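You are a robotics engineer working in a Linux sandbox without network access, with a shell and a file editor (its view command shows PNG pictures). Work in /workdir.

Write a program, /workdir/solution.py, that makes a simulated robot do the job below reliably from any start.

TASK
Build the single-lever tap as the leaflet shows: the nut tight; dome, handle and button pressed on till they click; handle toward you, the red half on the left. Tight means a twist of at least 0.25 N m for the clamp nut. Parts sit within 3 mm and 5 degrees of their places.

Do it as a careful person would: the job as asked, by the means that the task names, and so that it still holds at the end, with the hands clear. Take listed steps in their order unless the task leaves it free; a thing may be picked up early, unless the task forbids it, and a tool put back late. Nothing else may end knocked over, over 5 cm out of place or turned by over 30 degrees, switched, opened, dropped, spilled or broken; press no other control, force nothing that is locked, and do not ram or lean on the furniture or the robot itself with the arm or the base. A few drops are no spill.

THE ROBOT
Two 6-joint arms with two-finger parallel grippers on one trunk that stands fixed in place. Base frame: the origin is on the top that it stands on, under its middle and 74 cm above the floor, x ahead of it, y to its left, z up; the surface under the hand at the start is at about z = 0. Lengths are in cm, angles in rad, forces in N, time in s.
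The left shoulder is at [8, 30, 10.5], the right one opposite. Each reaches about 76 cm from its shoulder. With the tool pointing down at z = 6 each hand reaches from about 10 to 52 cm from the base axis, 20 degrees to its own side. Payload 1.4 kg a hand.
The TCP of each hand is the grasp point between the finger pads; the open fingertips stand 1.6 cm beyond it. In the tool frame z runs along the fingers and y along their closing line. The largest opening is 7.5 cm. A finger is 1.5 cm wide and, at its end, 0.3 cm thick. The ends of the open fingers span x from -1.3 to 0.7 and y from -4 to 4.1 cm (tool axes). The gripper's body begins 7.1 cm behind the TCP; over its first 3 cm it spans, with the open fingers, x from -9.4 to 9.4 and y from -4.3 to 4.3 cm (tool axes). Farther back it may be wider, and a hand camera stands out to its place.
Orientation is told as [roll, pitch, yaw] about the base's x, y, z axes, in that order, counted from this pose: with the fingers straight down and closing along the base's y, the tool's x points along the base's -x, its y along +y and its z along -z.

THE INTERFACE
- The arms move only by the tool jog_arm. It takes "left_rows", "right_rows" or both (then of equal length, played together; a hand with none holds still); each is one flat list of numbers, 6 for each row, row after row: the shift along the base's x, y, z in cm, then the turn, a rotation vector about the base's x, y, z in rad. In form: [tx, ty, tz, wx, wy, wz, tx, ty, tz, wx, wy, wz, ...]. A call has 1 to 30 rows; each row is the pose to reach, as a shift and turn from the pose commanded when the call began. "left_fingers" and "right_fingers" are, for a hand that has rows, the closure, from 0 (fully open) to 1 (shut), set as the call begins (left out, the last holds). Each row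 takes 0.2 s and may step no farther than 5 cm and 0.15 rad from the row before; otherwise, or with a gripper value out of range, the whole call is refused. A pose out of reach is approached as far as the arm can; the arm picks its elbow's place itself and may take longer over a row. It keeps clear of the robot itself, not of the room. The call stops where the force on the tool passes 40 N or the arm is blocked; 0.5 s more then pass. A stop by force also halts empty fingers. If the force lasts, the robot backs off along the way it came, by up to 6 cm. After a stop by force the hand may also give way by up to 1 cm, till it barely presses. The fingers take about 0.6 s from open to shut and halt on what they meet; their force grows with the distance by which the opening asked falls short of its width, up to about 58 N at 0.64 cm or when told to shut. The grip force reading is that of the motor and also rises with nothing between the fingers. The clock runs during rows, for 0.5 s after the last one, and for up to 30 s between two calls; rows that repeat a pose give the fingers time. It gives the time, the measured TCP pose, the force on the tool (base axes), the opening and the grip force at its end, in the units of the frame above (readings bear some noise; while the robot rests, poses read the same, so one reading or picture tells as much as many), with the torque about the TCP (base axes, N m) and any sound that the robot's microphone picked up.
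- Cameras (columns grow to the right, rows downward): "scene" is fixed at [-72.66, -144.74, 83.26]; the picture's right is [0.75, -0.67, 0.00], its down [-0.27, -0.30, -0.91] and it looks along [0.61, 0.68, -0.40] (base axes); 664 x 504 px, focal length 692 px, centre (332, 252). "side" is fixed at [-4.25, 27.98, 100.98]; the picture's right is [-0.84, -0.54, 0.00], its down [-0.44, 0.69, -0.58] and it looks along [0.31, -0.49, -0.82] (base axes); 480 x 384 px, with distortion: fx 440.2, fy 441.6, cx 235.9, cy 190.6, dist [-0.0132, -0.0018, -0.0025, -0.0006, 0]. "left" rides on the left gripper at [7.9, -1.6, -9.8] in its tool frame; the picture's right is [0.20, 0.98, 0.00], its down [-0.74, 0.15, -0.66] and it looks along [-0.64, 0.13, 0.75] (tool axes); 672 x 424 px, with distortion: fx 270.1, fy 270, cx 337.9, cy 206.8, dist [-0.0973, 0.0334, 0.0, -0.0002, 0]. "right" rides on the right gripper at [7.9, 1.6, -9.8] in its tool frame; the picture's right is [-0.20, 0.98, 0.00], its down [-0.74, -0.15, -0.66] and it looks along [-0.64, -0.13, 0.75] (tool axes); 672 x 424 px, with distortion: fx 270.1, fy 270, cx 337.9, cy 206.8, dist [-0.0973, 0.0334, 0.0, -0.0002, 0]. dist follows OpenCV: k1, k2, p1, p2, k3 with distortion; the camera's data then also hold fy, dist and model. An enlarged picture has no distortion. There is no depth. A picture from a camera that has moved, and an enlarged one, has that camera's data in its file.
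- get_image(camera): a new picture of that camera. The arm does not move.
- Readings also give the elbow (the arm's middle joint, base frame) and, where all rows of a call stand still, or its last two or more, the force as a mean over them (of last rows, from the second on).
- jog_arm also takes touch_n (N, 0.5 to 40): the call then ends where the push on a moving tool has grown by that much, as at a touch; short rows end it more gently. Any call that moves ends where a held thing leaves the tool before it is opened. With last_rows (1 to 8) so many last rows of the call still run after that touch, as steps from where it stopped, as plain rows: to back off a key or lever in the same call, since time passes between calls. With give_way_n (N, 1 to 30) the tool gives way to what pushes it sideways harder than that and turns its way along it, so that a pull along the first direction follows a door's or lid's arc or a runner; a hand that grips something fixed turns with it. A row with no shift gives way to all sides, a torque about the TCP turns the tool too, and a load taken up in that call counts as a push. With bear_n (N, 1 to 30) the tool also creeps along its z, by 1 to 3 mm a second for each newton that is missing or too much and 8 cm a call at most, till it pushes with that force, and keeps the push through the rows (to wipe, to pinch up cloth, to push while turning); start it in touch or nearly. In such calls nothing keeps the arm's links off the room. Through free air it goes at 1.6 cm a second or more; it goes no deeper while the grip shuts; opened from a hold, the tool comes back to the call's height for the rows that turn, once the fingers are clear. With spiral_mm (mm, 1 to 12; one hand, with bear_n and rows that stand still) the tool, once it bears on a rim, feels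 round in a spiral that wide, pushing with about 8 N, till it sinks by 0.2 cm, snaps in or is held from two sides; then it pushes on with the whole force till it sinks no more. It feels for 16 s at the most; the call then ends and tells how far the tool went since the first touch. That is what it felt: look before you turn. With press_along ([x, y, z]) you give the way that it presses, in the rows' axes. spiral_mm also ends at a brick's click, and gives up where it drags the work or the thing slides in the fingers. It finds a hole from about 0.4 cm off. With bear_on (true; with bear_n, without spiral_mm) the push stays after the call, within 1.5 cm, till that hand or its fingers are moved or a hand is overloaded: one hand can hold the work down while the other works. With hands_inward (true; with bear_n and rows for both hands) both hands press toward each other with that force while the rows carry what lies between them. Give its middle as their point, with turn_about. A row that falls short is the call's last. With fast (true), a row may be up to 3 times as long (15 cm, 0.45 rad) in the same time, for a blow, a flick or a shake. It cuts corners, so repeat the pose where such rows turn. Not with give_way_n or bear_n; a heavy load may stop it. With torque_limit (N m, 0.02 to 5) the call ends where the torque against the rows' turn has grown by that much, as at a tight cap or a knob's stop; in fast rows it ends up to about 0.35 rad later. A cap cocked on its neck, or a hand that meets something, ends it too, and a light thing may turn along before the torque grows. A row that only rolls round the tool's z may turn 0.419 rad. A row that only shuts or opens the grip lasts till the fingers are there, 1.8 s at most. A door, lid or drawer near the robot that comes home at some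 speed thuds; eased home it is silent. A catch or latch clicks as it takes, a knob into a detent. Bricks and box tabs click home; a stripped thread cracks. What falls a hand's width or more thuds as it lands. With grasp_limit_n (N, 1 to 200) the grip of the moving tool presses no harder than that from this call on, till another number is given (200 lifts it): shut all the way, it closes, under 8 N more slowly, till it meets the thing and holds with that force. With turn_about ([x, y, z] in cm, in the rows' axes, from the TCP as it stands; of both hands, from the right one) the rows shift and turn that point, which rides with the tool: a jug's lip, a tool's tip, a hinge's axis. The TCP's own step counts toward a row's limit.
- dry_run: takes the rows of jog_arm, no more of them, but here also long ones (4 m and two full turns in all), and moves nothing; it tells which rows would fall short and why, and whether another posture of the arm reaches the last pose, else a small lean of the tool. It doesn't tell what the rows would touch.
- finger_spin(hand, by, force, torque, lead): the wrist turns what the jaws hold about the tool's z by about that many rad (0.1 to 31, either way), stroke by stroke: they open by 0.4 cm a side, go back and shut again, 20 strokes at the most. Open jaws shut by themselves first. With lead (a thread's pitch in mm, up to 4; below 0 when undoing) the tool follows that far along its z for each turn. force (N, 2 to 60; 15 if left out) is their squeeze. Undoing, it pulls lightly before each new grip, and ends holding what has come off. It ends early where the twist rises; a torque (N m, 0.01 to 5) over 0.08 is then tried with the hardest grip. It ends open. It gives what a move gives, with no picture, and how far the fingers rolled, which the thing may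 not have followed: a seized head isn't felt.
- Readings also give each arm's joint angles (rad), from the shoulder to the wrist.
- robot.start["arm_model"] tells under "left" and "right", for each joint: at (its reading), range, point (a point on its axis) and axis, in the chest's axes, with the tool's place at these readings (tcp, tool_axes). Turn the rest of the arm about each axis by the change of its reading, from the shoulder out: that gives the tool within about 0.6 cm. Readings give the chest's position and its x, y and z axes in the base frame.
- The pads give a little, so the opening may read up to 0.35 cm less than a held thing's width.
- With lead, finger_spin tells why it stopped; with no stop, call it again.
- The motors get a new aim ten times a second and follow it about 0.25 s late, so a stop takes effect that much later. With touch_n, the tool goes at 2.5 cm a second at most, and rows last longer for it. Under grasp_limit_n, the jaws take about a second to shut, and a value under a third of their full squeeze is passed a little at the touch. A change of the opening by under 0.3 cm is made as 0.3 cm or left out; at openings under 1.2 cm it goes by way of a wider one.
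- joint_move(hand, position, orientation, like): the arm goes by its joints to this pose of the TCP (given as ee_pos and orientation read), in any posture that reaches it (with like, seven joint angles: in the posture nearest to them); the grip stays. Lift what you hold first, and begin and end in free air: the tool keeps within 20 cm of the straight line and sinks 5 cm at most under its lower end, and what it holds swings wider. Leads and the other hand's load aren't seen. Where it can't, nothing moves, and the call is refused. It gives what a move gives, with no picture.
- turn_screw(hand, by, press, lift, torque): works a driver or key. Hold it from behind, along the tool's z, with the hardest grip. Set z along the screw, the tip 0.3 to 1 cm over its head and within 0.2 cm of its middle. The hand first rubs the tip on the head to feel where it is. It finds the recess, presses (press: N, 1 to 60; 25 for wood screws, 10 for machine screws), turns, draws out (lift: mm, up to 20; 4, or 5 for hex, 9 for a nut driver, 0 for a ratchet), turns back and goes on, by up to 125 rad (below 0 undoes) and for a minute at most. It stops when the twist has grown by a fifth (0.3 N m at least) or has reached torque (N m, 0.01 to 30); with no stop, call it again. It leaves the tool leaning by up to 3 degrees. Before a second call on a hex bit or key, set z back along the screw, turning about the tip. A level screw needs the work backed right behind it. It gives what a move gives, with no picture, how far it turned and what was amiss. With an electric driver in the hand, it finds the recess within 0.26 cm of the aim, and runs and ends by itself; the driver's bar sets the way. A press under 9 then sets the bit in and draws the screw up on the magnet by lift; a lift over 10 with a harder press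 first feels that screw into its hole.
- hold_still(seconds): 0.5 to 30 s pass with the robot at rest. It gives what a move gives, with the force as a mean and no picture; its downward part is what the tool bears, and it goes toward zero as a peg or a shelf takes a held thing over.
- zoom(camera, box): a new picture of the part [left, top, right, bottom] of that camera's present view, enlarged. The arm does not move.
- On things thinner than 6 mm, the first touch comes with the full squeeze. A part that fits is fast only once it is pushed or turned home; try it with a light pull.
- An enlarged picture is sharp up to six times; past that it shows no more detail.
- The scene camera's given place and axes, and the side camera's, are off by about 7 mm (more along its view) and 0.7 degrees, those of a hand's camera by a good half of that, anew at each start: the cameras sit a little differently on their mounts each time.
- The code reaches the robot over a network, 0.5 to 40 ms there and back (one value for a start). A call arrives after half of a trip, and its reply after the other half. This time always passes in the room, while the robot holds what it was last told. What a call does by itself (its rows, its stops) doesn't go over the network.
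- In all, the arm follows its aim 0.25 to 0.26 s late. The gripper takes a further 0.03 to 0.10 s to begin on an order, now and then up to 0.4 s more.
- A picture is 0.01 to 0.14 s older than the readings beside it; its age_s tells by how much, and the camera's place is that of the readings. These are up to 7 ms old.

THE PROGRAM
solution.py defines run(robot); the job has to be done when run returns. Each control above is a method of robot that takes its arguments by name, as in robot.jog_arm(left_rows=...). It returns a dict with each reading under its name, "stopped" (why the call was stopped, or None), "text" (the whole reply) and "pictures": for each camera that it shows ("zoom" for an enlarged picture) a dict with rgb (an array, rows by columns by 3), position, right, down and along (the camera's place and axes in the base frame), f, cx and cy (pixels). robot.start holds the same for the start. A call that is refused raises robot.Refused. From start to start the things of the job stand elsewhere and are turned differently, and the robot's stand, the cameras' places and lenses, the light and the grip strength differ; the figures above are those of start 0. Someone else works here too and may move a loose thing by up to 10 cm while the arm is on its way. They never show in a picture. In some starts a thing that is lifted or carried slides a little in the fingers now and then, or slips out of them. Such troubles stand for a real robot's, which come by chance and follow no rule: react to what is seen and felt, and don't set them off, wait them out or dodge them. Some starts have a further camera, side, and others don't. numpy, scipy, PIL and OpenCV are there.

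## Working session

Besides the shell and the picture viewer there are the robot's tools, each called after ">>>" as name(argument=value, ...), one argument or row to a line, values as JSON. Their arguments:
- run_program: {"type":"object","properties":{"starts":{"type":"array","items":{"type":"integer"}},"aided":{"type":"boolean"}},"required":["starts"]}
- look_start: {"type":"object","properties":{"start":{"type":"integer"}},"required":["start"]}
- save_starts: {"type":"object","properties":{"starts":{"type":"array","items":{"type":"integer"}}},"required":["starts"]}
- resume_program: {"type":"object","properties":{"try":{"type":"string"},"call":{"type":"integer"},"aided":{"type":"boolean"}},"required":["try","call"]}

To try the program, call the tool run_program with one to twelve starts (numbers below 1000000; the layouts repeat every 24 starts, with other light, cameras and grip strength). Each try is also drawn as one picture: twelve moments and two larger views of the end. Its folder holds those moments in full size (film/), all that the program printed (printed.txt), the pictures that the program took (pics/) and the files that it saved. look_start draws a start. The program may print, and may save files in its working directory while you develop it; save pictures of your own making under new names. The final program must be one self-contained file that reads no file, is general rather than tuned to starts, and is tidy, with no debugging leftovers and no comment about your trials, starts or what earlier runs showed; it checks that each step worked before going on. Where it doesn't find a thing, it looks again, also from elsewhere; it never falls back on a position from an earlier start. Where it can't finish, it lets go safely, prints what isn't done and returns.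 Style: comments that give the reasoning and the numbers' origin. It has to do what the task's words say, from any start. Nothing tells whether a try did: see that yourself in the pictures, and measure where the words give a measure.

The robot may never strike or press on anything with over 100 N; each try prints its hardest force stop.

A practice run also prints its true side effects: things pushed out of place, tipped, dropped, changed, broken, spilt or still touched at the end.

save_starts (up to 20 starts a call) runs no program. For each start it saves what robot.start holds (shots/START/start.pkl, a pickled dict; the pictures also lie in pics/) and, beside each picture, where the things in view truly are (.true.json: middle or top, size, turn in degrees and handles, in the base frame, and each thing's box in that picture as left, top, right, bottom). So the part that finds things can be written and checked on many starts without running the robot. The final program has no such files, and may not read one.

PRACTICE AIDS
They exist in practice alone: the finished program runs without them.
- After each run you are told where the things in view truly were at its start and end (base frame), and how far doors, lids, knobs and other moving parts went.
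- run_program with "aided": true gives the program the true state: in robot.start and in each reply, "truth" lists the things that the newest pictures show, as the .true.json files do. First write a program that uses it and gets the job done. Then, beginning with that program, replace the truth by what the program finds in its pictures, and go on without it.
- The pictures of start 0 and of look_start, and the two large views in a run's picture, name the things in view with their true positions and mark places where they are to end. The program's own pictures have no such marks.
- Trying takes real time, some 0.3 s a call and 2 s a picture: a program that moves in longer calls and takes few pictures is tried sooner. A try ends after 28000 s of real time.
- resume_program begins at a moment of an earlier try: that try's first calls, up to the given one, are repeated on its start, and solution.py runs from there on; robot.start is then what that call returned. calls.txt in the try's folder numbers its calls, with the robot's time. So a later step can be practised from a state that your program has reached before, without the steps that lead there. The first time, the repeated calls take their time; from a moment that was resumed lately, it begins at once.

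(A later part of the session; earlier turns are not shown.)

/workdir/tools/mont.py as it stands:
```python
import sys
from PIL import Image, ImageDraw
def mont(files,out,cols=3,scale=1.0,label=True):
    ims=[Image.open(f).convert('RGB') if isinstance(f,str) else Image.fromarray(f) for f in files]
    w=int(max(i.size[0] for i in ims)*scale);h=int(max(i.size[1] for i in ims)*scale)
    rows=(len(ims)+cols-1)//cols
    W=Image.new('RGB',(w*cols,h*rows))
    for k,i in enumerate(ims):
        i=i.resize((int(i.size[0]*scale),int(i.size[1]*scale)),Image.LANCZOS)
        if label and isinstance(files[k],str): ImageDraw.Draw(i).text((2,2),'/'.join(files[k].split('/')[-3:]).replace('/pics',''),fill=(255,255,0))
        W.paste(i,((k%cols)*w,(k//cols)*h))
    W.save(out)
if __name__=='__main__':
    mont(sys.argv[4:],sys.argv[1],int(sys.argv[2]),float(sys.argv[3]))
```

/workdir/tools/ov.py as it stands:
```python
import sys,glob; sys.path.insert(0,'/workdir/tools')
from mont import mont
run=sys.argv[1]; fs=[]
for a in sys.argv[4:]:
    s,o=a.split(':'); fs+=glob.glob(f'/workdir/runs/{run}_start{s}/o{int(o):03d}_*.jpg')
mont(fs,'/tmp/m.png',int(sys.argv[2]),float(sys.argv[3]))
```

```bash
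cd /workdir && n=$(grep -n "===== advance cartridge" runs/027_start0/out.txt | head -1 | cut -d: -f1); sed -n "$n,+60p" runs/027_start0/out.txt | cut -c1-200
```

```text
[221 418s] ===== advance cartridge
[221 418s] plan cartridge right cost 4.6 VIA lean 0.82 open 5.3 at [ 57.76 -49.38] target [ 44.07 -53.88   0.    -2.09]
[221 418s] plan cartridge right cost 4.6 VIA lean 0.82 open 5.3 at [ 57.76 -49.38] target [ 44.07 -53.88   0.    -2.09]
[222 427s] view cartridge right [ 48.81 -49.14  16.  ] lean 0.59
[223 427s] SCAN right [-0.47  0.41  1.25  0.93  1.35 -0.35] missing [] o106
[224 427s]    fit cartridge score 0.92 n 364 surprise 1 [ 0.03 -0.01 -0.06 -0.24  0.03 -3.15] LOCATE o107
[224 427s] located cartridge off 0.04 [ 57.71 -49.29  -0.01]
[224 427s]    TRUE tap cartridge [57.5, -49.3, 3.0] yaw 61.0 tilt 0 [0.0, 6.0]
[224 427s] plan cartridge right cost 4.6 VIA lean 0.82 open 5.3 at [ 57.71 -49.29] target [ 44.07 -53.88   0.    -2.09]
[224 427s] GRIP cartridge right cost 4.6 VIA lean 0.82 open 5.3 at [ 57.71 -49.29] target [ 44.07 -53.88   0.    -2.09]
[226 433s]   steady [ 0.09  0.02 -0.17  0.05  0.22  0.01]
[227 433s]    fit cartridge score 0.88 n 338 surprise 1 [ 0.01  0.1  -0.04 -0.17 -0.1   2.82] LOCATE o108
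[227 433s] located cartridge off 0.28 [ 57.71 -49.18  -0.  ]
[227 433s]    TRUE tap cartridge [57.5, -49.3, 3.0] yaw 61.0 tilt 0 [0.0, 6.0]
[229 442s]   steady [  1.14  -0.48  -1.29 -14.37 -26.03 -18.72]
[230 445s]   TEXT jog_arm right hand out of reach, approached as far as the arm can: row 10 (row 10: joint 4, 6 at its end (1 is at the shoulder); short by 1.3 cm and 0.017 rad)
[230 445s]   steady [  1.1   -0.46  -1.5  -13.97 -25.78 -18.79]
[230 445s] SETBACK the hand doesn't get to its place
[230 445s] plan cartridge right cost 5.5 VIA lean 0.82 open 5.3 at [ 57.71 -49.18] target [ 39.93 -48.12   0.     1.05]
[230 445s] plan cartridge right cost 5.7 VIA lean 0.82 open 5.3 at [ 57.71 -49.18] target [ 39.93 -48.12   0.     1.05]
[231 452s]   TEXT jog_arm stops so far: 1, the hardest at 40 N | stopped in row 3 (right hand): the force on the tool passed its limit at 40 N (the readings are from after the stop); the commanded pos
[231 452s] SETBACK stopped in row 3 (right hand): the force on the tool passed its limit at 40 N (the readings are from after the stop); the commanded pose is now the measured one
[231 452s] plan cartridge right cost 8.7 VIA lean 0.82 open 5.3 at [ 57.71 -49.18] target [ 35.93 -54.12   0.     1.05]
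[231 452s] plan cartridge right cost 8.7 VIA lean 0.82 open 5.3 at [ 57.71 -49.18] target [ 39.93 -48.12   0.     1.05]
[232 461s]   TEXT jog_arm stops so far: 1, the hardest at 40 N
[232 461s] view cartridge right [ 49.04 -51.34  14.97] lean 0.58
[233 461s] SCAN right [-0.55  0.59  1.    1.14  1.13 -0.71] missing ['cartridge'] o109
[234 461s]    fit cartridge score 0.26 n 334 surprise 3 [ 0.6  -1.24  0.02 -0.06 -0.01  4.15] LOCATE o110
[234 461s] SETBACK the cartridge isn't where it was
[234 461s] SURVEY ['cartridge']
[235 465s]   TEXT jog_arm stops so far: 1, the hardest at 40 N
[236 465s] SCAN right [-0.94 -0.29  1.93  1.46  1.54 -0.03] missing ['cartridge'] o111
[237 468s]   TEXT jog_arm stops so far: 1, the hardest at 40 N
[238 468s] SCAN right [-0.94 -0.45  1.83  1.45  1.54 -0.03] missing ['cartridge'] o112
[239 471s]   TEXT jog_arm stops so far: 1, the hardest at 40 N
[240 471s] SCAN right [-0.03 -0.46  1.83  1.45  1.53 -0.02] missing ['cartridge'] o113
[241 474s]   TEXT jog_arm stops so far: 1, the hardest at 40 N
[242 474s] SCAN right [ 0.29 -0.3   1.92  1.47  1.54 -0.  ] missing ['cartridge'] o114
[243 476s]   TEXT jog_arm stops so far: 1, the hardest at 40 N
[244 476s] SCAN right [-0.33 -0.46  1.83  1.45  1.54 -0.02] missing ['cartridge'] o115
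[245 479s]   TEXT jog_arm stops so far: 1, the hardest at 40 N
[246 479s] SCAN right [-0.02 -0.3   1.93  1.47  1.54 -0.01] missing ['cartridge'] o116
[247 483s]   TEXT jog_arm stops so far: 1, the hardest at 40 N
[248 483s] SCAN right [-1.25 -0.45  1.83  1.45  1.54 -0.04] missing ['cartridge'] o117
[249 488s]   TEXT jog_arm stops so far: 1, the hardest at 40 N
[250 488s] SCAN left [ 0.88 -0.5   1.88  1.43  1.56 -0.01] missing ['cartridge'] o118
[251 490s]   TEXT jog_arm stops so far: 1, the hardest at 40 N
[252 490s] SCAN right [-1.24 -0.3   1.92  1.47  1.54 -0.03] missing ['cartridge'] o119
[253 493s]   TEXT jog_arm stops so far: 1, the hardest at 40 N
[254 493s] SCAN left [ 1.21 -0.35  1.98  1.45  1.56  0.01] missing ['cartridge'] o120
[255 495s]   TEXT jog_arm stops so far: 1, the hardest at 40 N
[256 495s] SCAN right [-1.54 -0.29  1.92  1.47  1.54 -0.03] missing ['cartridge'] o121
[257 499s]   TEXT jog_arm stops so far: 1, the hardest at 40 N
[258 499s] SCAN left [ 1.53 -0.34  1.98  1.44  1.57  0.03] missing ['cartridge'] o122
[258 499s] SETBACK the cartridge isn't to be found
[258 499s] SURVEY ['cartridge']
[259 502s]   TEXT jog_arm stops so far: 1, the hardest at 40 N
[260 502s] SCAN right [-0.95 -0.29  1.92  1.47  1.55 -0.03] missing ['cartridge'] o123
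[261 504s]   TEXT jog_arm stops so far: 1, the hardest at 40 N
[262 504s] SCAN right [-0.94 -0.45  1.83  1.45  1.53 -0.03] missing ['cartridge'] o124
[263 507s]   TEXT jog_arm stops so far: 1, the hardest at 40 N
```

```bash
cd /workdir && grep -n "^22[5-9]\|^23[01]" runs/027_start0/calls.txt | cut -c1-400; cat src/a_geom.py | sed -n 95,169p; cat tools/rp.py
```

```text
225:225 430.7 s jog_arm
226:226 433.2 s jog_arm
227:227 433.3 s zoom
228:228 440.2 s jog_arm
229:229 442.2 s jog_arm
230:230 444.7 s jog_arm
231:231 451.5 s jog_arm

    def __init__(self, model, chest):
        at = np.array(model["at"])[self.JOINTS]
        pts = np.array(model["point"])[self.JOINTS] + chest
        axes = unit(np.array(model["axis"])[self.JOINTS])
        self.limits = np.array(model["range"])[self.JOINTS]
        tool = pose(Rotation.from_matrix(np.array(model["tool_axes"]).T).as_matrix(), np.add(model["tcp"], chest))
        self.base = pts[0, :2]
        self.sign = float(np.sign(axes[0, 2]))
        self.shoulder = np.array([norm(pts[1, :2] - self.base), pts[1, 2]])
        self.upper, self.fore = norm(pts[2] - pts[1]), norm(pts[3] - pts[2])
        fore = pts[3] - pts[2]
        self.fore_bend = at[1] + at[2] - math.atan2(norm(fore[:2]), fore[2])
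        wrist = pts[5] + axes[5] * ((pts[4] - pts[5]) @ axes[5])
        self.link = norm(wrist - pts[3])
        self.wrist_in_tool = apply(inv(tool), wrist)

    def chain(self, q):
        """For joint angles (..., 6): the tool's pose, and the places of shoulder, elbow, wrist
        pitch, wrist centre and the swing motor's far end."""
        q0, q1, q2, q3, q4, q5 = np.moveaxis(np.asarray(q, float), -1, 0)[..., None]
        heading, swing, roll = self.sign * q0, self.sign * (math.pi / 2 - q4), self.sign * q5
        out = np.concatenate([np.cos(heading), np.sin(heading), 0 * heading], -1)

        def ray(angle):
            return np.sin(angle) * out + np.cos(angle) * UP
        shoulder = np.append(self.base, self.shoulder[1]) + self.shoulder[0] * out
        elbow = shoulder + self.upper * ray(q1)
        wrist = elbow + self.fore * ray(q1 + q2 - self.fore_bend)
        link, x0 = ray(q1 + q2 + q3), ray(q1 + q2 + q3 + math.pi / 2)
        centre = wrist + self.link * link
        z = np.cos(swing) * link + np.sin(swing) * np.cross(UP, out)
        x = np.cos(roll) * x0 + np.sin(roll) * np.cross(z, x0)
        T = np.zeros(z.shape[:-1] + (4, 4))
        T[..., :3, :3] = np.stack([x, np.cross(z, x), z], -1)
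        T[..., :3, 3], T[..., 3, 3] = centre - T[..., :3, :3] @ self.wrist_in_tool, 1
        return T, np.stack([shoulder, elbow, wrist, centre, centre - 7 * x0], -2)

    def forward(self, q):
        return self.chain(q)[0]

    def jacobian(self, q):
        """Shift (cm) and turn of the tool for each radian of each joint."""
        T = self.forward(q + 1e-5 * np.eye(7, 6))
        return np.array([gap(A, T[6]) for A in T[:6]]).T / 1e-5

    def weight_torques(self, q):
        """What the arm's own weight (kg, rough figures for an arm of this size) asks of each joint."""
        T, points = self.chain(q + 1e-5 * np.eye(7, 6))
        energy = 0.0981 * (points[:, :4, 2] @ [0.65, 1.15, 0.7, 0.65] + 0.7 * (T[:, 2] @ [-3, 0, -9, 1]))
        return (energy[6] - energy[:6]) / 1e-5

    def inverse(self, T):
        """Elbow-up joint angles for poses (..., 4, 4), and their least distance from a limit."""
        R, s = T[..., :3, :3], self.sign
        w = T[..., :3, 3] + R @ self.wrist_in_tool
        d = w[..., :2] - self.base
        heading = np.arctan2(d[..., 1], d[..., 0])
        out = np.stack([np.cos(heading), np.sin(heading), 0 * heading], -1)
        side = np.stack([-np.sin(heading), np.cos(heading), 0 * heading], -1)
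        z = R[..., :, 2]
        swing = np.arcsin(np.clip((z * side).sum(-1), -1, 1))
        pitch = np.arctan2((z * out).sum(-1), z[..., 2]) % (2 * math.pi)
        r = np.hypot(d[..., 0], d[..., 1]) - self.link * np.sin(pitch) - self.shoulder[0]
        h = w[..., 2] - self.link * np.cos(pitch) - self.shoulder[1]
        c = (r * r + h * h - self.upper ** 2 - self.fore ** 2) / (2 * self.upper * self.fore)
        bend = np.arccos(np.clip(c, -1, 1))
        q1 = np.arctan2(r, h) - np.arctan2(self.fore * np.sin(bend), self.upper + self.fore * np.cos(bend))
        q2 = bend + self.fore_bend
        x0 = np.cos(pitch)[..., None] * out - np.sin(pitch)[..., None] * UP
        roll = np.arctan2((R[..., :, 0] * np.cross(z, x0)).sum(-1), (R[..., :, 0] * x0).sum(-1))
        q = np.stack([s * heading, q1, q2, pitch - q1 - q2, math.pi / 2 - s * swing, s * roll], -1)
        margin = np.minimum(q - self.limits[:, 0], self.limits[:, 1] - q).min(-1)
        # A stretched elbow is a limit too: there the tool can't be moved outward.
        return q, np.minimum(margin, np.where(c < 1, bend - 0.3, 0.7 - c))
import sys,io; sys.path.insert(0,'/workdir/tools')
from sv import *
class _U(pickle.Unpickler):
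    def persistent_load(self,p): return globals()[p[1]] if p[0]=='cls' else None
def load_ck(run,s,tag):
    st,n,clock=_U(open(f'/workdir/runs/{run}_start{s}/ck_{tag}.pkl','rb')).load(); return st
def whole_views(run,s,cell):
    for f in sorted(glob.glob(f'/workdir/runs/{run}_start{s}/pics/*.png')):
        name=f.split('_')[-1][:-4]
        if name not in('left','right') or f.split('/')[-1].startswith('000'): continue
        arm=cell.arms[name=='right']; v=View(load_pic(f))
        v.blockers=[(Shape(*hand_pieces(0,0.12)),inv(arm.mount))]
        yield f.split('/')[-1],arm,v
```

```bash
cd /workdir && cat src/h_plan.py
```

```text
# ------------------------------------------------------------ choosing grasps
class Part:
    """How a kind of part is held and how it goes on.

    width: across the grip. lows: heights over its underside for the fingertips' lowest corner.
    top: upper end of the gripped wall. entry: height of its underside over the table where the
    close fit begins. keyed: whether its turn matters. click: the push (N) at which it snaps home.
    """

    def __init__(self, width, lows, top, entry, keyed=False, click=0):
        self.width, self.lows, self.top, self.entry, self.keyed, self.click = width, lows, top, entry, keyed, click


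PARTS = {
    "base ring": Part(5.8, (0.15,), 1.04, BODY_TOP),
    "glide ring": Part(5.5, (-0.3, 0.02), 0.36, BODY_TOP),
    "spout": Part(5.5, (2.0,), 4.7, BODY_TOP, keyed=True),
    "cartridge": Part(3.48, (2.62,), 3.4, BODY_TOP, keyed=True),
    "nut": Part(4.8, (0.7,), 2.55, 11.4),
    "dome": Part(5.5, (1.0,), 2.9, 11.9, click=25),
    "handle": Part(4.5, (0.35,), 1.7, 14.0, keyed=True, click=20),
    "button": Part(2.0, (0.15,), 0.9, 15.2, keyed=True, click=8),
}


class Step:
    """A part's kind, the height of its underside when it is home, and the height to which it is led.

    A part that is screwed or clicks is `secured` once that has been felt or heard.
    """

    def __init__(self, kind, seat, halt):
        self.kind, self.seat, self.halt, self.part = kind, seat, halt, PARTS[kind]
        self.thing, self.secured, self.setbacks = None, kind != "nut" and not self.part.click, 0

    def home(self, yaw=0.0):
        """The part's pose on the tap. The spout hangs in its play by the weight of its tube."""
        droop = pose(rot([0, 0.031, 0]), (-0.07, 0, 0)) if self.kind == "spout" else np.eye(4)
        return flat_pose(0, 0, self.seat, yaw) @ droop


# The leaflet's order. The rings slide the last bit by themselves, where the palm would meet the
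# body's top or the fingertips the part below. The nut stops at its thread, the last three at their catches.
STEPS = [("base ring", 1.8, 3.0), ("glide ring", 2.9, 3.25), ("spout", 3.35, 3.3), ("glide ring", 8.14, 8.5),
         ("cartridge", 8.0, 8.0), ("nut", 9.2, 9.65), ("dome", 8.62, 8.8), ("handle", 12.7, 12.85),
         ("button", 14.7, 14.8)]
# With this lean the wrist's centre is right over the fingertips: a push then hardly bends the wrist.
BEST_LEAN = 0.24
LEANS = (-0.3, -0.15, 0.0, 0.12, BEST_LEAN, 0.36, 0.48, 0.6, 0.72, 0.82)
HOVER = 5.0
# The fingers come this much wider than the part; the second figure is for where things stand close.
SPARES = (1.8, 0.9)
# With a ring any lower than this, the palm comes near the body's top.
LOWEST = 3.4
# What it costs to put a part down and take it anew, on the scale of pose_cost.
REGRASP = 2.0


def pad_grasp(point, R, depth):
    """The tool pose that puts the pads, `depth` behind the fingertips, on a point."""
    return pose(R, np.array(point) - R @ [0.05, 0, TIP - depth])


class Grasps:
    """The ways to hold a kind of part: tool poses in its axes, widths and costs.

    Those of one `style` differ only by a turn about the part's axis. Those of style -1 serve only
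    to move the part about: to fetch it out of a corner, to stand it up or to swivel it.
    """

    def __init__(self, kind):
        part, rows, around = PARTS[kind], [], np.arange(24) * math.pi / 12
        for style, (low, lean) in enumerate(itertools.product(part.lows, LEANS)):
            depth = min(0.7, (part.top - low) / 2)
            # A fingertip is 1.06 cm wide, so its lower corner hangs by half of that times the lean.
            height = low + depth * math.cos(lean) + 0.53 * abs(math.sin(lean))
            if height < part.top + 0.25:
                cost = (2.5 + 0.4 * part.click) * (lean - BEST_LEAN) ** 2 + 1.5 * (low != part.lows[0])
                rows += [(pad_grasp((0, 0, height), tool_pose(UP, a, lean)[:3, :3], depth), part.width, style, cost)
                         for a in around]
        if len(SOLIDS[kind]) > 1:
            free = Space(SOLIDS[kind][1:]).clearance(carried(np.array([r[0] for r in rows]), hand_balls(part.width)))
            rows = [row for row, clear in zip(rows, free) if clear > 0.3]
        if kind == "spout":
            # Across the tube: from above, aslant, and from a side for when it lies.
            # The farther from the centre of weight, the worse.
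            ways = [(0, lean) for lean in (0, 0.3, 0.6, 0.9, 1.2)] + [
                (side * about, lean) for side in (1, -1) for about in (0.6, 0.8, 1.0, 1.3, 1.57, 1.85, 2.15)
                for lean in (-0.3, 0, 0.3, 0.6, 0.85)]
            for x, heading, (about, lean) in itertools.product((6.0, 7.5, 9.0, 11.0, 13.0), (0, math.pi), ways):
                R = TUBE_AXES @ rot([about, 0, 0]) @ tool_pose(UP, heading, lean)[:3, :3]
                point = (x, 0, 2.36 + 0.497 * (x - 4))
                rows.append((pad_grasp(point, R, 0.6 - 0.3 * abs(lean) * (about != 0)), 2.1, -1, 0.4 * (x - 5)))
        if kind == "handle":
            for x, heading, lean in itertools.product((4.2, 6.5), (0, math.pi), (-0.2, 0.1, 0.35, 0.6, 0.8)):
                rows.append((pad_grasp(apply(LEVER, (x, 0, 0)), tool_pose(UP, heading, lean)[:3, :3], 0.5),
                             1.6, -1, 0.4 * (x - 3)))
        own = Space(SOLIDS[kind])
        rows = [row for row in rows
                if row[2] >= 0 or own.clearance(carried(row[0], hand_balls(row[1] + SPARES[1]))) > 0.25]
        self.G, self.width, self.style, self.cost = (np.array(column) for column in zip(*rows))


grasps_of = functools.lru_cache(None)(Grasps)


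def raised(T, heights):
    """Poses (..., 4, 4) at each of the heights over them, as a new first axis."""
    out = np.repeat(T[None], len(heights), 0)
    out[..., 2, 3] += np.reshape(heights, (-1,) + (1,) * (T.ndim - 2))
    return out


def pose_cost(arm, T, heights, balls, space):
    """How hard it is for the tool to stand at the poses (..., 4, 4) and over them; inf if it can't."""
    q, margin = arm.kin.inverse(raised(T, heights))
    # Offsets and the wind-up for a push need about 0.06 rad of each joint's range.
    cost = np.where(margin > 0.06, 0.1 / np.maximum(margin, 0.06) + 0.12 * q[..., 5] ** 2, np.inf).max(0)
    ok = np.isfinite(cost)
    if ok.any():
        # The balls hold about 0.2 cm of spare; to use that up is the last resort.
        gaps = room(arm, q[:, ok], balls, space).min(0)
        cost[ok] += np.where(gaps > -0.2, 0.25 / np.maximum(gaps, 0.18) + 25 * np.maximum(0.18 - gaps, 0), np.inf)
    return cost


def taking_costs(arm, kind, T, space, spare, heights=(0, 1.5, HOVER), thin=1):
    """For part poses (..., 4, 4) and each grasp the cost of going there, the fingers wider by `spare`."""
    grasps = grasps_of(kind)
    cost = np.empty(T.shape[:-2] + grasps.cost.shape)
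    for width in set(grasps.width):
        these = grasps.width == width
        cost[..., these] = pose_cost(arm, T[..., None, :, :] @ grasps.G[these], heights,
                                     hand_balls(min(width + spare, FULL_OPENING))[::thin], space)
    return cost


def stack_top(cell, but=None):
    return max([BODY_TOP] + [T[2, 3] + shape_of(thing.kind).vertices[:, 2].max()
                             for thing, T in cell.stack.items() if thing.kind != "spout" and thing is not but])


def planning_space(cell, arm, but=None):
    return cell.space(arm, but, parked(cell.other(arm)))


class Plan:
    """The cheapest transfer of a thing, given for each arm and grasp the costs of the rest of the way.

    A final plan ends on the tap, and its target is in the tap's axes.
    """

    def __init__(self, cell, thing, taking, onward, targets, final):
        total, grasps = taking + onward, grasps_of(thing.kind)
        spare, a, number = np.unravel_index(total.argmin(), total.shape)
        self.thing, self.arm, self.cost, self.final = thing, cell.arms[a], total.min(), final
        if self.cost == math.inf:
            # The nearer hand may yet find a way by a closer look.
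            self.arm = min(cell.arms, key=lambda arm: norm(arm.kin.base - cell.pose_of(thing)[:2, 3]))
        self.grasp, self.width, self.target = grasps.G[number], grasps.width[number], targets[a, number]
        self.opening = min(self.width + SPARES[spare], FULL_OPENING)


def reaching_costs(cell, thing, whim):
    """The cost of taking a thing, for each of the SPARES, arms and grasps.

    An arm that has failed at it is shunned, most of all with a like grasp. After any other setback
    a random share, up to `whim`, leads to another way than before.
    """
    spaces = [planning_space(cell, arm) for arm in cell.arms]
    cost = np.array([[taking_costs(arm, thing.kind, cell.pose_of(thing), space, spare) + 0.8 * k
                      for arm, space in zip(cell.arms, spaces)] for k, spare in enumerate(SPARES)])
    for plan in thing.failures:
        unlike = np.linalg.norm((grasps_of(thing.kind).G - plan.grasp)[:, :3] * (1, 1, 1, 0.1), axis=(1, 2))
        cost[:, cell.arms.index(plan.arm)] += 1 + 2 * np.exp(-(unlike / 0.5) ** 2)
    return cost + whim * cell.chance.random(cost.shape[1:])


def turning_room(thing):
    """The nut needs room to be turned; 0.8 rad each way gives strokes of a quarter turn at least."""
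    return (0, -0.8, 0.8) if thing.kind == "nut" else (0,)


def fitting_costs(cell, arm, thing, step):
    """For each grasp the cost of fitting the part with it, and the part's pose on the tap then."""
    grasps, home = grasps_of(thing.kind), pose(p=(0, 0, step.seat))
    G, style = grasps.G, grasps.style
    heights = (max(LOWEST - step.seat, 0), stack_top(cell, thing) + 1.5 - step.seat)
    balls, space = hand_balls(step.part.width + 0.8), planning_space(cell, arm, thing)
    cost = np.max([pose_cost(arm, cell.tap @ flat_pose(0, 0, step.seat, turn) @ G, heights, balls, space)
                   for turn in turning_room(thing)], 0)
    cost = np.where(style >= 0, cost + grasps.cost, np.inf)
    best = np.arange(len(G))
    if not step.part.keyed:
        best = np.array([np.flatnonzero(style == s)[cost[style == s].argmin()] for s in style])
    return cost[best], home @ G[best] @ np.linalg.inv(G)


def placements(cell, thing, rests):
    """Poses in which a part could be put down: at free spots between the things, which are surely on the table."""
    bases = np.array([arm.kin.base for arm in cell.arms])
    hull = cv2.convexHull(np.float32([*bases, *(T[:2, 3] for _, T in cell.standing())]))
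    spots = np.array([(x, y, 0.5) for x in range(0, 70, 2) for y in range(-70, 71, 2)
                      if cv2.pointPolygonTest(hull, (x, y), True) > -2])
    space, shape = cell.space(but=thing), shape_of(thing.kind, 24)
    reach = np.linalg.norm(spots[:, None, :2] - bases, axis=2)
    # Wide gaps are best, and about 38 cm from an arm's foot, or from both; close to a foot is worst.
    worth = np.minimum(space.distance(spots) - shape.radius, 6) - 0.3 * np.abs(reach - 38).min(1)
    worth -= 0.08 * np.maximum(reach.max(1) - 45, 0) + np.maximum(24 - reach.min(1), 0)
    poses = []
    for _ in range(8):
        spot = spots[worth.argmax()]
        worth[np.linalg.norm(spots - spot, axis=1) < 7] = -np.inf
        for turn, rest in itertools.product(np.arange(12) * math.pi / 6, rests):
            T = flat_pose(*spot[:2], 0, turn) @ shifted(rest, -apply(rest, shape.middle) * (1, 1, 0))
            if space.clearance(part_balls(thing.kind, T)) > 1.5:
                poses.append(T)
    return np.array(poses).reshape(-1, 4, 4)


def onward_costs(cell, thing, direct):
    """For each arm and grasp the least cost of getting the part home over the table, and where it is put first."""
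    poses, grasps = placements(cell, thing, SET_DOWN[thing.kind]), grasps_of(thing.kind)
    if not len(poses):
        return np.full_like(direct, np.inf), np.zeros(direct.shape + (4, 4))
    # At a free spot every third ball of the hand tells enough; the part itself is in no grasp's way.
    there = np.array([taking_costs(arm, thing.kind, poses, planning_space(cell, arm, thing), SPARES[1], (0, HOVER), 3)
                      for arm in cell.arms])
    holding = direct
    for _ in range(3):
        lying = (there + holding[:, None]).min((0, 2))
        via = there + lying[:, None] + REGRASP + np.where(grasps.style < 0, grasps.cost, grasps.cost / 3)
        holding = np.minimum(direct, via.min(1))
    return via.min(1), poses[via.argmin(1)]


def plan_fitting(cell, thing, step):
    """The way of a loose part onto the tap: straight, or first to where it can be taken better."""
    taking = reaching_costs(cell, thing, 0.5 * step.setbacks)
    direct, targets = (np.array(column) for column in zip(*(fitting_costs(cell, arm, thing, step) for arm in cell.arms)))
    plans = [Plan(cell, thing, taking, direct, targets, True)]
    if plans[0].cost > taking.min() + direct.min() + REGRASP + 1:
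        plans.append(Plan(cell, thing, taking, *onward_costs(cell, thing, direct), False))
    return min(plans, key=lambda plan: plan.cost)


def plan_on_tap(cell, step, target, swivel):
    """A grasp for a part that is on the tap, to swivel it or else to push it on to the target."""
    thing, grasps = step.thing, grasps_of(step.kind)
    lowest = shifted(target, max(LOWEST - target[2, 3], 0) * UP)
    way = np.array([cell.tap @ flat_pose(0, 0, 0, turn) @ blend(cell.stack[thing], lowest, share)
                    for share in (0.5, 1) for turn in turning_room(thing)])
    onward = np.array([taking_costs(arm, step.kind, way, planning_space(cell, arm, thing), SPARES[1]).max(0)
                       for arm in cell.arms])
    onward += np.where(grasps.style < 0, 0 if swivel else np.inf, grasps.cost)
    return Plan(cell, thing, reaching_costs(cell, thing, 0.5 * step.setbacks), onward,
                np.broadcast_to(target, onward.shape + (4, 4)), True)
```

```bash
cd /workdir && cat src/j_survey.py
```

```text
# ------------------------------------------------------------- looking around
# Large things first: once they are explained, their pieces can't pass for small ones.
STAGES = [("tap",), ("peg board", "ribbed board"), ("spout",), ("glide ring",),
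          ("base ring", "nut", "dome", "handle", "cartridge", "button")]


def freedom_of(kind, shift=1.5):
    """How far a thing may be from its guessed rest; the spout may lie on other things."""
    if kind == "spout":
        return spread((shift, shift, 0.6), 0.08, 0.12)
    return spread((shift, shift, 0.03), 0.004, 0.15)


def rated(sight, kind, fit, share=0.75):
    """Gives a fit its quality: mainly from its edges, less for wrong colours or if less than `share` of it shows."""
    # Wood before wood and chrome that mirrors the table leave some edges faint even in a right fit.
    edges = fit.score / {"ribbed board": 0.85, "dome": 0.92, "spout": 0.92}.get(kind, 1) * min(fit.count / 40, 1)
    fit.kind, fit.colour = kind, sight.agreement(kind, fit.T)
    colours = ramp(fit.colour, 0.35, 0.5) * (0.8 + 0.2 * ramp(fit.colour, 0.5, 0.8))
    fit.quality = edges * min(fit.share / share, 1) * colours - 0.004 * fit.surprise
    if norm(fit.T[:3, 3] - sight.view.eye) > 65:
        # From so far a tube or a rib is a few pixels, and a nearer look may overrule this one.
        fit.quality = min(fit.quality, Thing.SURE - 0.03)
    return fit


def variants(kind, T, freedom):
    """Poses near T from which a fit would not get to each other by itself."""
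    if kind == "tap":
        return [T @ flat_pose(0, 0, 0, a) for a in np.arange(12) * math.pi / 12]
    if kind == "spout":
        # The tube is striped by what it mirrors, so its turn is tried in steps of 0.5 cm at the nose.
        slopes = np.arange(-2, 3) * 0.05 if freedom[3, 3] > 0.05 ** 2 else [0]
        return [nudged(T, np.r_[0, 0, 0, slope * unit(np.cross(UP, T[:3, 0])) + turn * UP])
                for slope in slopes for turn in np.arange(-4, 5) * 0.03]
    return [T]


def offers(cell, arm, sight, kind, rests):
    """The two best fits of a kind in a whole picture, or three where two are to be found."""
    fits = [rated(sight, kind, refine([sight.view], shape_of(kind, 24), T, cell.doubt(arm, T, freedom_of(kind)),
                                      (10, 7, 5, 3, 2)))
            for rest in range(rests) for T in sight.candidates(kind, rest, 3)]
    fits = [fit for fit in fits if fit.quality * ramp(fit.colour, 0.1, 0.7) > (0.3 if kind == "tap" else 0.42)]
    return sorted(fits, key=lambda fit: -fit.quality * fit.colour)[:2 + (kind == "glide ring")]


def colour_match(view, maps, shape, T):
    """The sum of the evidence (-1 to 1) at the shown points of a shape's painted faces, and their number."""
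    P, face = shape.surface_points(shape.radius / 22)
    A = inv(view.T) @ T
    C, material = apply(A, P), shape.material[face]
    shown = shape.facing(inv(A)[:3, 3])[face] & np.isin(material, (BRASS, WOOD, BLUE, RED, YELLOW))
    shown &= view.inside(view.pixels(C))
    shown[shown] = ~view.hidden(C[shown], [(shape, A), *view.blockers])
    u, v = np.round(view.pixels(C[shown])).astype(int).T
    # The cartridge's rib is small and all that tells its turn, so it counts threefold.
    return sum((2 * maps[m][v, u] - 1)[material[shown] == m].sum() * (3 if m == YELLOW else 1)
               for m in set(material[shown])), len(u)


def examine(cell, arm, kind, T, others, freedom):
    """Fits a thing in an enlarged picture. Colours tell how the cartridge and the button are turned."""
    shape = shape_of(kind)
    view = arm.look(apply(T, shape.middle), shape.radius + 1.5)
    view.blockers += [(other, inv(view.T) @ B) for other, B in others]
    fit = search(view, shape, variants(kind, T, freedom), cell.doubt(arm, T, freedom), keep=3)
    if kind in ("cartridge", "button"):
        maps, turns = colour_maps(view), [flat_pose(0, 0, 0, a) for a in np.arange(36) * math.pi / 18]
        match = np.array([total - count for total, count in
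                          (colour_match(view, maps, shape_of(kind, 24), fit.T @ turn) for turn in turns)])
        likely = [turns[k] for k in np.argsort(-match)[:9] if match[k] >= match.max() - 12]
        fit = max((refine([view], shape, fit.T @ turn, cell.doubt(arm, T @ turn, freedom), (10, 7, 5, 3, 2),
                          prior=T @ turn) for turn in likely), key=lambda f: f.score)
    fit.view = view
    return fit


def blur(cell, arm, T):
    """By how many cm the arm's errors may misplace a thing at T beside the tap: twice their deviation."""
    return 2 * math.sqrt(cell.doubt(arm, T, 0, cell.tap_found).diagonal()[:3].max())


def read_leaflet(cell, arm, sight):
    """The leaflet stands behind the tap and faces whoever works here: that gives the tap's front.
    The wall is behind the leaflet, and the tap's board is clamped square to it."""
    leaflet, view, shape = cell.leaflet, sight.view, shape_of("leaflet", 24)
    if not leaflet.sure or blur(cell, arm, leaflet.T) < leaflet.blur - 0.3:
        planes = [cell.tap @ flat_pose(0, 0, 0, side + turn) @ pose(p=(-back, 0, 0))
                  for side in (0, math.pi)[:2 - leaflet.sure] for turn in np.arange(-4, 5) * 0.05
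                  for back in np.arange(8, 44, 1.5)]
        match = match_print(view, planes)
        standing, freedom = at_rest("leaflet", match.T), freedom_of("leaflet", 3)
        fit = refine([view], shape, match.T, cell.doubt(arm, standing, freedom), (8, 6, 4, 3, 2), prior=standing)
        # The print alone matches by 0.5 to 0.9, anything else by less than 0.45 and without the edges.
        if match.score + 0.2 * fit.score > 0.58 + 0.2 * leaflet.sure:
            leaflet.T = at_rest("leaflet", cell.learn(arm, view, fit, freedom) if fit.score > 0.7 else fit.T)
            leaflet.quality, leaflet.blur = 1.0, blur(cell, arm, leaflet.T) + 2 * (1 - fit.score)
            cell.calibration.x[-1] += math.pi * (cell.tap[:3, 0] @ leaflet.T[:3, 0] < 0)
            # Its stand is 19.3 cm deep; cable ducts stand out from the wall some 3 cm farther.
            rear = apply(inv(cell.tap) @ leaflet.T, [(-19.3, -21, 0), (-19.3, 21, 0)])[:, 0].min()
            cell.walls = [cuboid((rear - 100, -200, -10), (rear + 3, 200, 200), cell.tap)]
    if leaflet.sure:
        sight.explain(shape, leaflet.T)


def check_known(cell, arm, sight):
    """Explains the things that are where they were; one whose place is bare counts as lost."""
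    view = sight.view
    if cell.tap_found:
        shape, others = cell.tap_shapes()
        fit = search(view, shape, [cell.tap], cell.doubt(arm, cell.tap, CLAMPED, True), others)
        total, count = colour_match(view, colour_maps(view), shape, fit.T)
        if fit.score > 0.6 and fit.count > 80 and fit.surprise < 30 and total > 0.3 * count > 25:
            cell.learn(arm, view, fit, CLAMPED, True)
        for body in [(shape, cell.tap), *others]:
            sight.explain(*body)
        read_leaflet(cell, arm, sight)
    for thing in sorted(cell.loose(cell.leaflet), key=lambda t: -shape_of(t.kind, 24).radius):
        shape = shape_of(thing.kind, 24)
        middle = apply(inv(view.T) @ thing.T, shape.middle)
        if not thing.sure or not view.inside(view.pixels(middle), -view.f * shape.radius / max(middle[2], 5)):
            continue
        doubt = cell.doubt(arm, thing.T, freedom_of(thing.kind, max(thing.blur, 0.6)))
        # A corner is enough to tell how near a known board is to its neighbours.
        fit = rated(sight, thing.kind, search(view, shape, [thing.T], doubt, keep=1), 0.75 if thing.kind in PARTS else 0.15)
        now = blur(cell, arm, thing.T)
        if fit.quality > 0.5:
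            sight.explain(shape, fit.T)
            if fit.quality > Thing.SURE and now < thing.blur + 0.2 and norm(middle) < 25 + 4 * shape.radius:
                thing.T, thing.blur = at_rest(thing.kind, fit.T), now
        elif norm(middle) < 45 and now < 2 and sight.agreement(thing.kind, thing.T) < 0.3:
            thing.quality = 0.0
        else:
            sight.explain(shape, thing.T)


def scan(cell, arm, thorough=False):
    """Takes a picture where the arm stands, and places all that it shows of the missing things."""
    sight = Sight(arm.look())
    check_known(cell, arm, sight)
    for stage in STAGES:
        missing = [thing for thing in cell.things if not thing.sure and thing.kind in stage]
        rests = {t.kind: len(RESTS[t.kind]) if thorough or t.T is not None and not t.quality else USUAL[t.kind]
                 for t in missing}
        if stage == ("tap",) and not cell.tap_found:
            rests = {"tap": 1}
        before, others = sight.view.T, sight.explained()
        fits = [rated(sight, kind, examine(cell, arm, kind, at_rest(kind, offer.T), others, freedom_of(kind)))
                for kind in rests for offer in offers(cell, arm, sight, kind, rests[kind])]
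        for fit in sorted(fits, key=lambda fit: -fit.quality):
            T = sight.view.T @ inv(before) @ fit.T
            same = [t for t in cell.loose() if t.kind == fit.kind and norm(gap(t.T, T)[:3]) < 3.5]
            thing = min((t for t in same or missing if t in missing and t.kind == fit.kind),
                        key=lambda t: t.quality, default=None)
            sure = fit.quality >= Thing.SURE
            if thing is None:
                wanted = fit.kind == "tap" and sure and not cell.tap_found
            else:
                wanted = sure or fit.quality > 0.5 and all(norm(T[:3, 3] - p) > 4 for p in thing.refuted)
            if not wanted or sight.agreement(fit.kind, T) < 0.8 * fit.colour:
                continue
            if sure and sight.view.T is before and stage in STAGES[:2]:
                T = cell.learn(arm, fit.view, fit, freedom_of(fit.kind))
                sight.view.T = fit.view.T
            if thing is None:
                cell.calibration.set_tap(arm, T)
                cell.tap_found = True
            else:
                missing.remove(thing)
                if fit.quality > thing.quality:
                    thing.T, thing.quality, thing.blur = at_rest(fit.kind, T), fit.quality, blur(cell, arm, T)
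            sight.explain(shape_of(fit.kind, 24), T)
            if thing is None:
                read_leaflet(cell, arm, sight)
    return sight.view


def stance(arm, heading, out, height, lean):
    q = arm.kin.inverse(tool_pose((arm.kin.base[0] + out, arm.kin.base[1], height), 0, lean))[0]
    return np.r_[heading, q[1:]]


def outlooks(cell, arm, centre):
    """Postures to look from. Till the wall is known the arm stays drawn in and turns only inward."""
    headings = np.arange(-2.1 if cell.walls else 0, 2.5, 0.3)
    qs = [stance(arm, h, *s) for h in headings for s in ((17, 21.5, 0.33), (16, 16.8, 0.05))]
    if cell.walls:
        bearing = math.atan2(*(centre[:2] - arm.kin.base)[::-1])
        for turn, back in itertools.product((-1.2, -0.6, 0, 0.6, 1.2), (0, 10, 20)):
            place = flat_pose(*centre[:2], 20, bearing + turn) @ pose(p=(-back, 0, 0))
            q, margin = arm.kin.inverse(tool_pose(place[:3, 3], bearing + turn, 0.1))
            qs += [q] * int(margin > 0.05)
    qs = np.array(qs)
    return qs[room(arm, qs, hand_balls(0), cell.space(arm)) > 2.5]


def shown_by(arm, q, spots, space):
    """How well the camera shows each spot from a posture, 0 to 1.

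    The shut fingers hide a wedge, and what stands in the space hides what lies behind it.
    """
    camera = arm.true_pose(q) @ arm.mount
    C = apply(inv(camera), spots)
    x, y = (C[:, :2] / np.maximum(C[:, 2:], 1)).T
    shown = (np.abs(x) < 1.1) & (np.abs(y) < 0.66) & (np.abs(x) > 0.08 + 0.6 * (y + 0.05)) | (
        (np.abs(x) < 0.5) & (y > -0.66) & (y < -0.25))
    sight_lines = spots[shown, None] + unit(camera[:3, 3] - spots[shown])[:, None] * np.arange(3, 19, 3)[:, None]
    shown[shown] = space.distance(sight_lines).min(1) > 1
    return shown * ramp(np.linalg.norm(C, axis=1), 85, 30)


def survey(cell, wanted, tries):
    """Looks from wherever most of the unseen table shows, till the wanted things are found."""
    spots = np.stack(np.meshgrid(np.arange(-18, 90, 4.0), np.arange(-90, 91, 4.0), [1.0]), -1).reshape(-1, 3)
    unseen, used = np.ones(len(spots)), []
    for count in range(tries):
        # What lies partly under something else never scores well, so the bar sinks as the search goes on.
        missing = [thing for thing in wanted if thing.quality < max(0.64 - 0.02 * max(count - 2, 0), 0.5)]
        if cell.tap_found and not missing:
            break
        gone = [thing.T[:3, 3] for thing in missing if thing.T is not None]
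        # The parts lie round the tap; a moved or dropped one lies near where it was.
        centre, reach = (gone[0], 12) if gone else (cell.tap[:3, 3], 28) if cell.tap_found else ((35, 0, 0), 50)
        worth = unseen / (1 + (np.linalg.norm(spots - centre, axis=1) / (reach + 3 * count)) ** 4)
        worth *= Space(cell.walls).distance(spots) > 0 if cell.walls else 1
        space = cell.space(but=missing[0] if gone else None)
        choices = [((worth * shown_by(arm, q, spots, space)).sum() / (1 + 0.2 * norm(q - arm.read_angles())), arm, q)
                   for arm in cell.arms if arm.held is None for q in outlooks(cell, arm, centre)
                   if not any(arm is a and norm(q - p) < 0.1 for a, p in used)]
        if not choices:
            break
        _, arm, q = max(choices, key=lambda choice: choice[0])
        used.append((arm, q))
        try:
            travel(arm, q, opening=0)
        except Setback:
            continue
        view = scan(cell, arm, thorough=count >= 8)
        C = apply(inv(view.T), spots)
        C[:, 2] = np.maximum(C[:, 2], 1)
        unseen *= 1 - 0.8 * shown_by(arm, q, spots, space) * ~view.hidden(C, view.blockers)


def wake_up(cell):
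    """Draws both hands up and in without turning the arms, which is safe whatever stands about."""
    for arm in cell.arms:
        if arm.fit_mount(cell.robot.start["pictures"][arm.name]) < 0.6:
            arm.fit_mount(cell.call("get_image", camera=arm.name)["pictures"][arm.name])
        up = arm.kin.inverse(shifted(arm.read_pose(), (-1.5, 0, 4)))[0]
        arm.run(path_through(arm, [arm.aim, up, tucked(arm, up[0])], 3.2)[0], opening=0)
    for arm in cell.arms:
        scan(cell, arm)
```

```bash
cd /workdir && python tools/ov.py 027 2 1 0:107 0:108 0:110 0:57
```

```text
(no output)
```

View /tmp/m.png

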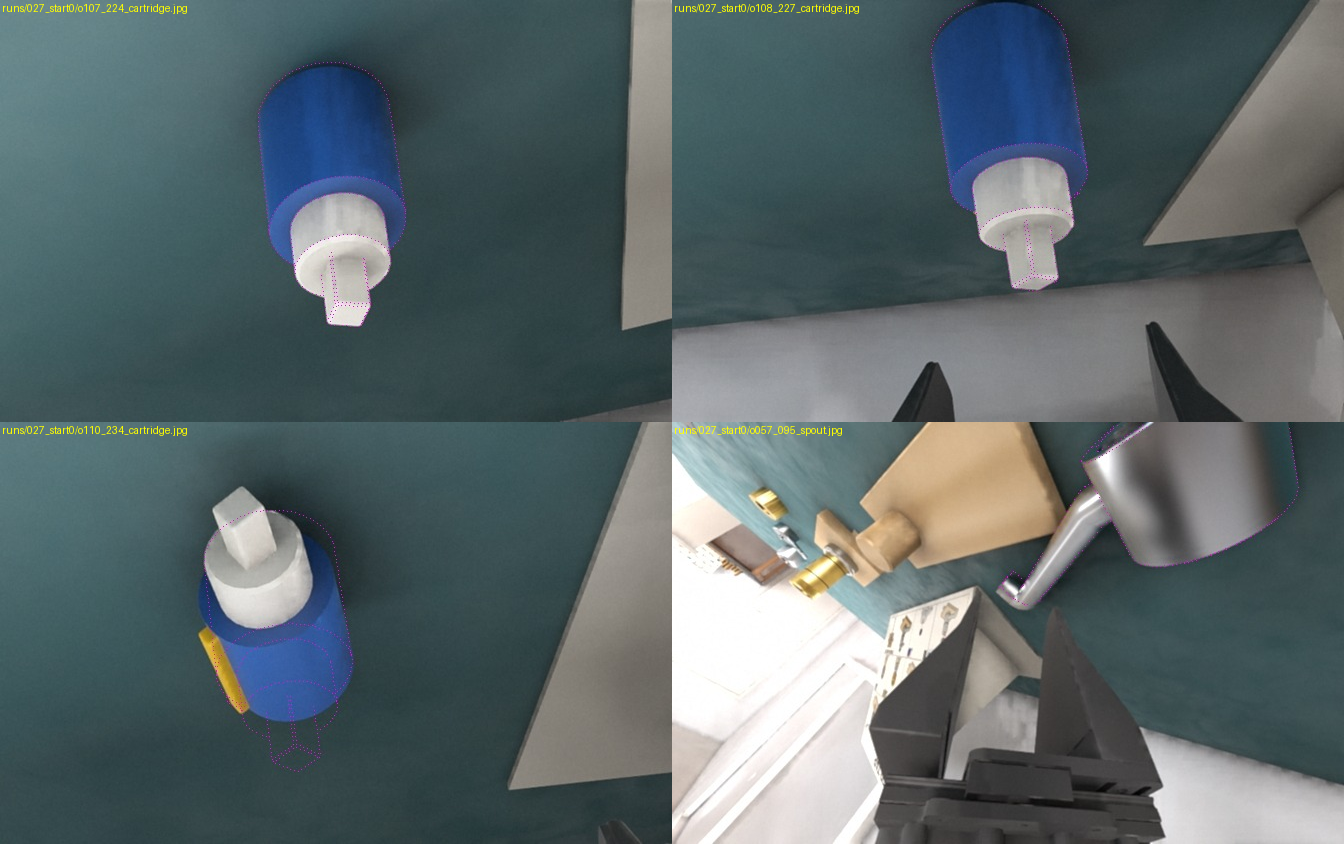

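```bash
cd /workdir && grep -l "left the tool" runs/*/printed.txt runs/*/out.txt 2>/dev/null | sort | uniq | head -20; grep -h "left the tool" runs/*/printed.txt | cut -c1-60 | sort | uniq -c; cat src/c_parts.py
```

```text
runs/019_start9/out.txt
runs/019_start9/printed.txt
runs/023_start10/out.txt
runs/023_start10/printed.txt
runs/023_start3/out.txt
runs/023_start3/printed.txt
runs/027_start0/out.txt
runs/027_start0/printed.txt
      1 nut: stopped in row 4 (right hand): the held thing left the 
      1 nut: stopped in row 7 (left hand): the held thing left the t
      1 spout: stopped in row 10 (left hand): the held thing left th
      1 spout: stopped in row 6 (left hand): the held thing left the
# ---------------------------------------------------------------- the things
# All sizes are measured from enlarged pictures of the parts. Each part has its origin in the
# middle of its underside, z up, and x toward the front of the finished tap.
BOARD_TOP, BODY_TOP, BODY_FLOOR = 1.8, 10.3, 8.0
SPOUT_PATH = [(2.3, 2.35), (3.0, 2.35), (4.0, 2.36), (15.05, 7.85), (15.46, 7.96), (15.89, 7.94),
              (16.28, 7.77), (16.59, 7.47), (16.78, 7.1), (17.18, 5.71)]
LEVER = pose(rot([0, -0.222, 0]), (0, 0, 1.14))
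# The leaflet is an A3 sheet that leans back on a stand.
SHEET = pose(rot([0, -0.47, 0]), (0, 0, 0.1))


def shoulder(r, z, width, height, n):
    return [(r - width + width * math.cos(a), z - height + height * math.sin(a))
            for a in np.linspace(0, math.pi / 2, n)]


def pieces_of(kind, n):
    """The pieces of one thing, with n sides to a circle."""
    if kind == "base ring":
        return [washer(2.15, 2.9, 1.1, 0.085, 0.055, CHROME, n)]
    if kind == "glide ring":
        return [washer(2.15, 2.765, 0.41, 0.08, 0.05, WHITE, n)]
    if kind == "spout":
        return [washer(2.17, 2.75, 4.76, 0.1, 0.05, CHROME, n), pipe(SPOUT_PATH, 1.05, CHROME, n // 2)]
    if kind == "cartridge":
        return [lathe([(0, 0), (1.74, 0), (1.74, 3.4), (1.2, 3.4), (1.2, 4.6), (0, 4.6)],
                      [BLUE, BLUE, BLUE, WHITE, WHITE], n),
                block((-0.45, -0.45, 4.4), (0.45, 0.45, 6.0), WHITE, 0.05),
                block((1.6, -0.25, 0.2), (2.01, 0.25, 3.27), YELLOW)]
    if kind == "nut":
        return [lathe([(2.1, 0), (2.4, 0), (2.4, 2.545), (2.345, 2.6), (1.295, 2.6), (1.295, 2.2),
                       (2.1, 2.2), (2.1, 0)], BRASS, n)]
    if kind == "dome":
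        return [lathe([(2.45, 0), (2.75, 0)] + shoulder(2.75, 3.63, 0.78, 0.78, 5)
                      + [(1.35, 3.63), (1.35, 3.2), (2.45, 2.9), (2.45, 0)], CHROME, n)]
    if kind == "handle":
        return [lathe([(0, 0.1), (2.25, 0.1)] + shoulder(2.25, 1.98, 0.29, 0.29, 4)
                      + [(0.4, 1.98), (0.4, 2.45), (0.29, 2.56), (0, 2.56)], CHROME, n),
                moved(rounded_bar(1.5, 8.62, 0.8, 0.3, CHROME), LEVER)]
    if kind == "button":
        # Seen from the front (+x), the left is -y.
        halves = np.where(np.arange(n) < n // 2, BLUE, RED)
        return [lathe([(0, 0), (1, 0), (1, 0.9), (0.9, 1), (0, 1)], np.tile(halves, (4, 1)), n)]
    if kind == "tap":
        profile = [(0, 1.3), (2.1, 1.3), (2.1, BOARD_TOP), (2.1, 3.9), (2.1, 4.1), (2.1, 7.31), (2.1, 7.51),
                   (2.1, BODY_TOP - 0.075), (2.025, BODY_TOP), (1.88, BODY_TOP), (1.79, BODY_TOP - 0.09),
                   (1.79, BODY_FLOOR), (0, BODY_FLOOR)]
        return [lathe(profile, [HIDDEN, WOOD, BRASS, BLACK, BRASS, BLACK] + [BRASS] * 5 + [HIDDEN], n),
                block((-5.5, -7, 0), (5.5, 7, BOARD_TOP), WOOD, 0.1)]
    if kind == "peg board":
        return [block((-4, -4.5, 0), (18, 4.5, 1.2), WOOD), lathe([(0, 1), (1.9, 1), (1.9, 5.8), (0, 5.8)], WOOD, n)]
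    if kind == "ribbed board":
        return [block((-8.5, -3.5, 0), (8.5, 3.5, 0.8), WOOD)] + [
            block((x - 0.4, -3.3, 0.5), (x + 0.4, 3.3, 1.6), WOOD) for x in (-5.7, -3.3, 3.3, 5.7)]
    if kind == "leaflet":
        frames = [((-0.1, y - 0.03, 1), (0.01, y + 0.03, 27)) for y in range(-20, 21, 10)]
        frames += [((-0.1, -20, z - 0.03), (0.01, 20, z + 0.03)) for z in np.linspace(1, 27, 4)]
        return [moved(block(lo, hi, PAPER), SHEET) for lo, hi in [((-0.3, -21, 0), (0, 21, 29.7)), *frames]]
    raise KeyError(kind)


_shapes = {}


def shape_of(kind, n=48):
    if (kind, n) not in _shapes:
        _shapes[kind, n] = Shape(*pieces_of(kind, n))
    return _shapes[kind, n]


# ------------------------------------------------------------ the robot's bulk
# A finger's sections from the tip back, in tool axes: z, x from and to, inner and outer face.
# They are fitted to the fingers' outlines in the hand cameras.
FINGER = [(1.6, -0.36, 0.58, 0.02, 0.27), (1.35, -0.62, 0.65, 0.0, 0.3), (0.0, -1.82, 0.65, 0.01, 0.54),
          (-1.2, -2.89, 0.67, 0.08, 0.75), (-2.6, -4.16, 0.7, 0.17, 1.31), (-4.0, -5.42, 0.71, 0.25, 1.89),
          (-5.4, -7.8, 0.6, 0.32, 2.56), (-6.5, -9.4, 0.6, 0.32, 2.6)]
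TIP = FINGER[0][0]


def finger(opening, side, grow=0.0, count=len(FINGER)):
    rings = []
    for k, (z, x0, x1, inner, outer) in enumerate(FINGER[:count]):
        y0, y1 = sorted((side * (opening / 2 + inner - grow), side * (opening / 2 + outer + grow)))
        z += grow * (k == 0)
        rings.insert(0, np.array([(x0 - grow, y0, z), (x1 + grow, y0, z), (x1 + grow, y1, z), (x0 - grow, y1, z)]))
    ends = [r.mean(0) + 1e-3 * (r - r.mean(0)) for r in (rings[0], rings[-1])]
    return loft([ends[0]] + rings + [ends[1]], [HIDDEN] + [BLACK] * count)


def rod(a, b, radius, n=8):
    z = unit(np.subtract(b, a))
    x = unit(np.cross(z, [0.3, 0.5, 0.8]))
    length = norm(np.subtract(b, a))
    return moved(lathe([(0, 0), (radius, 0), (radius, length), (0, length)], BLACK, n),
                 pose(np.stack([x, np.cross(z, x), z], 1), a))


def hand_pieces(opening, grow=0.0):
    return [finger(opening, 1, grow), finger(opening, -1, grow),
            block((-9.4 - grow, -6.2 - grow, -8.0), (1.6 + grow, 6.2 + grow, -6.5), BLACK),
            rod((-4.4, 0, -9), (-4.4, 0, -20), 3.0 + grow)]


# The camera mast between the arms: foot, then the pole that leans back.
MAST = [((0, 0, 0), (0, 0, 9), 4.8), ((0, 0, 9), (-16, 0, 55), 2.2), ((-16, 0, 55), (-14, 0, 80), 2.2)]
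```

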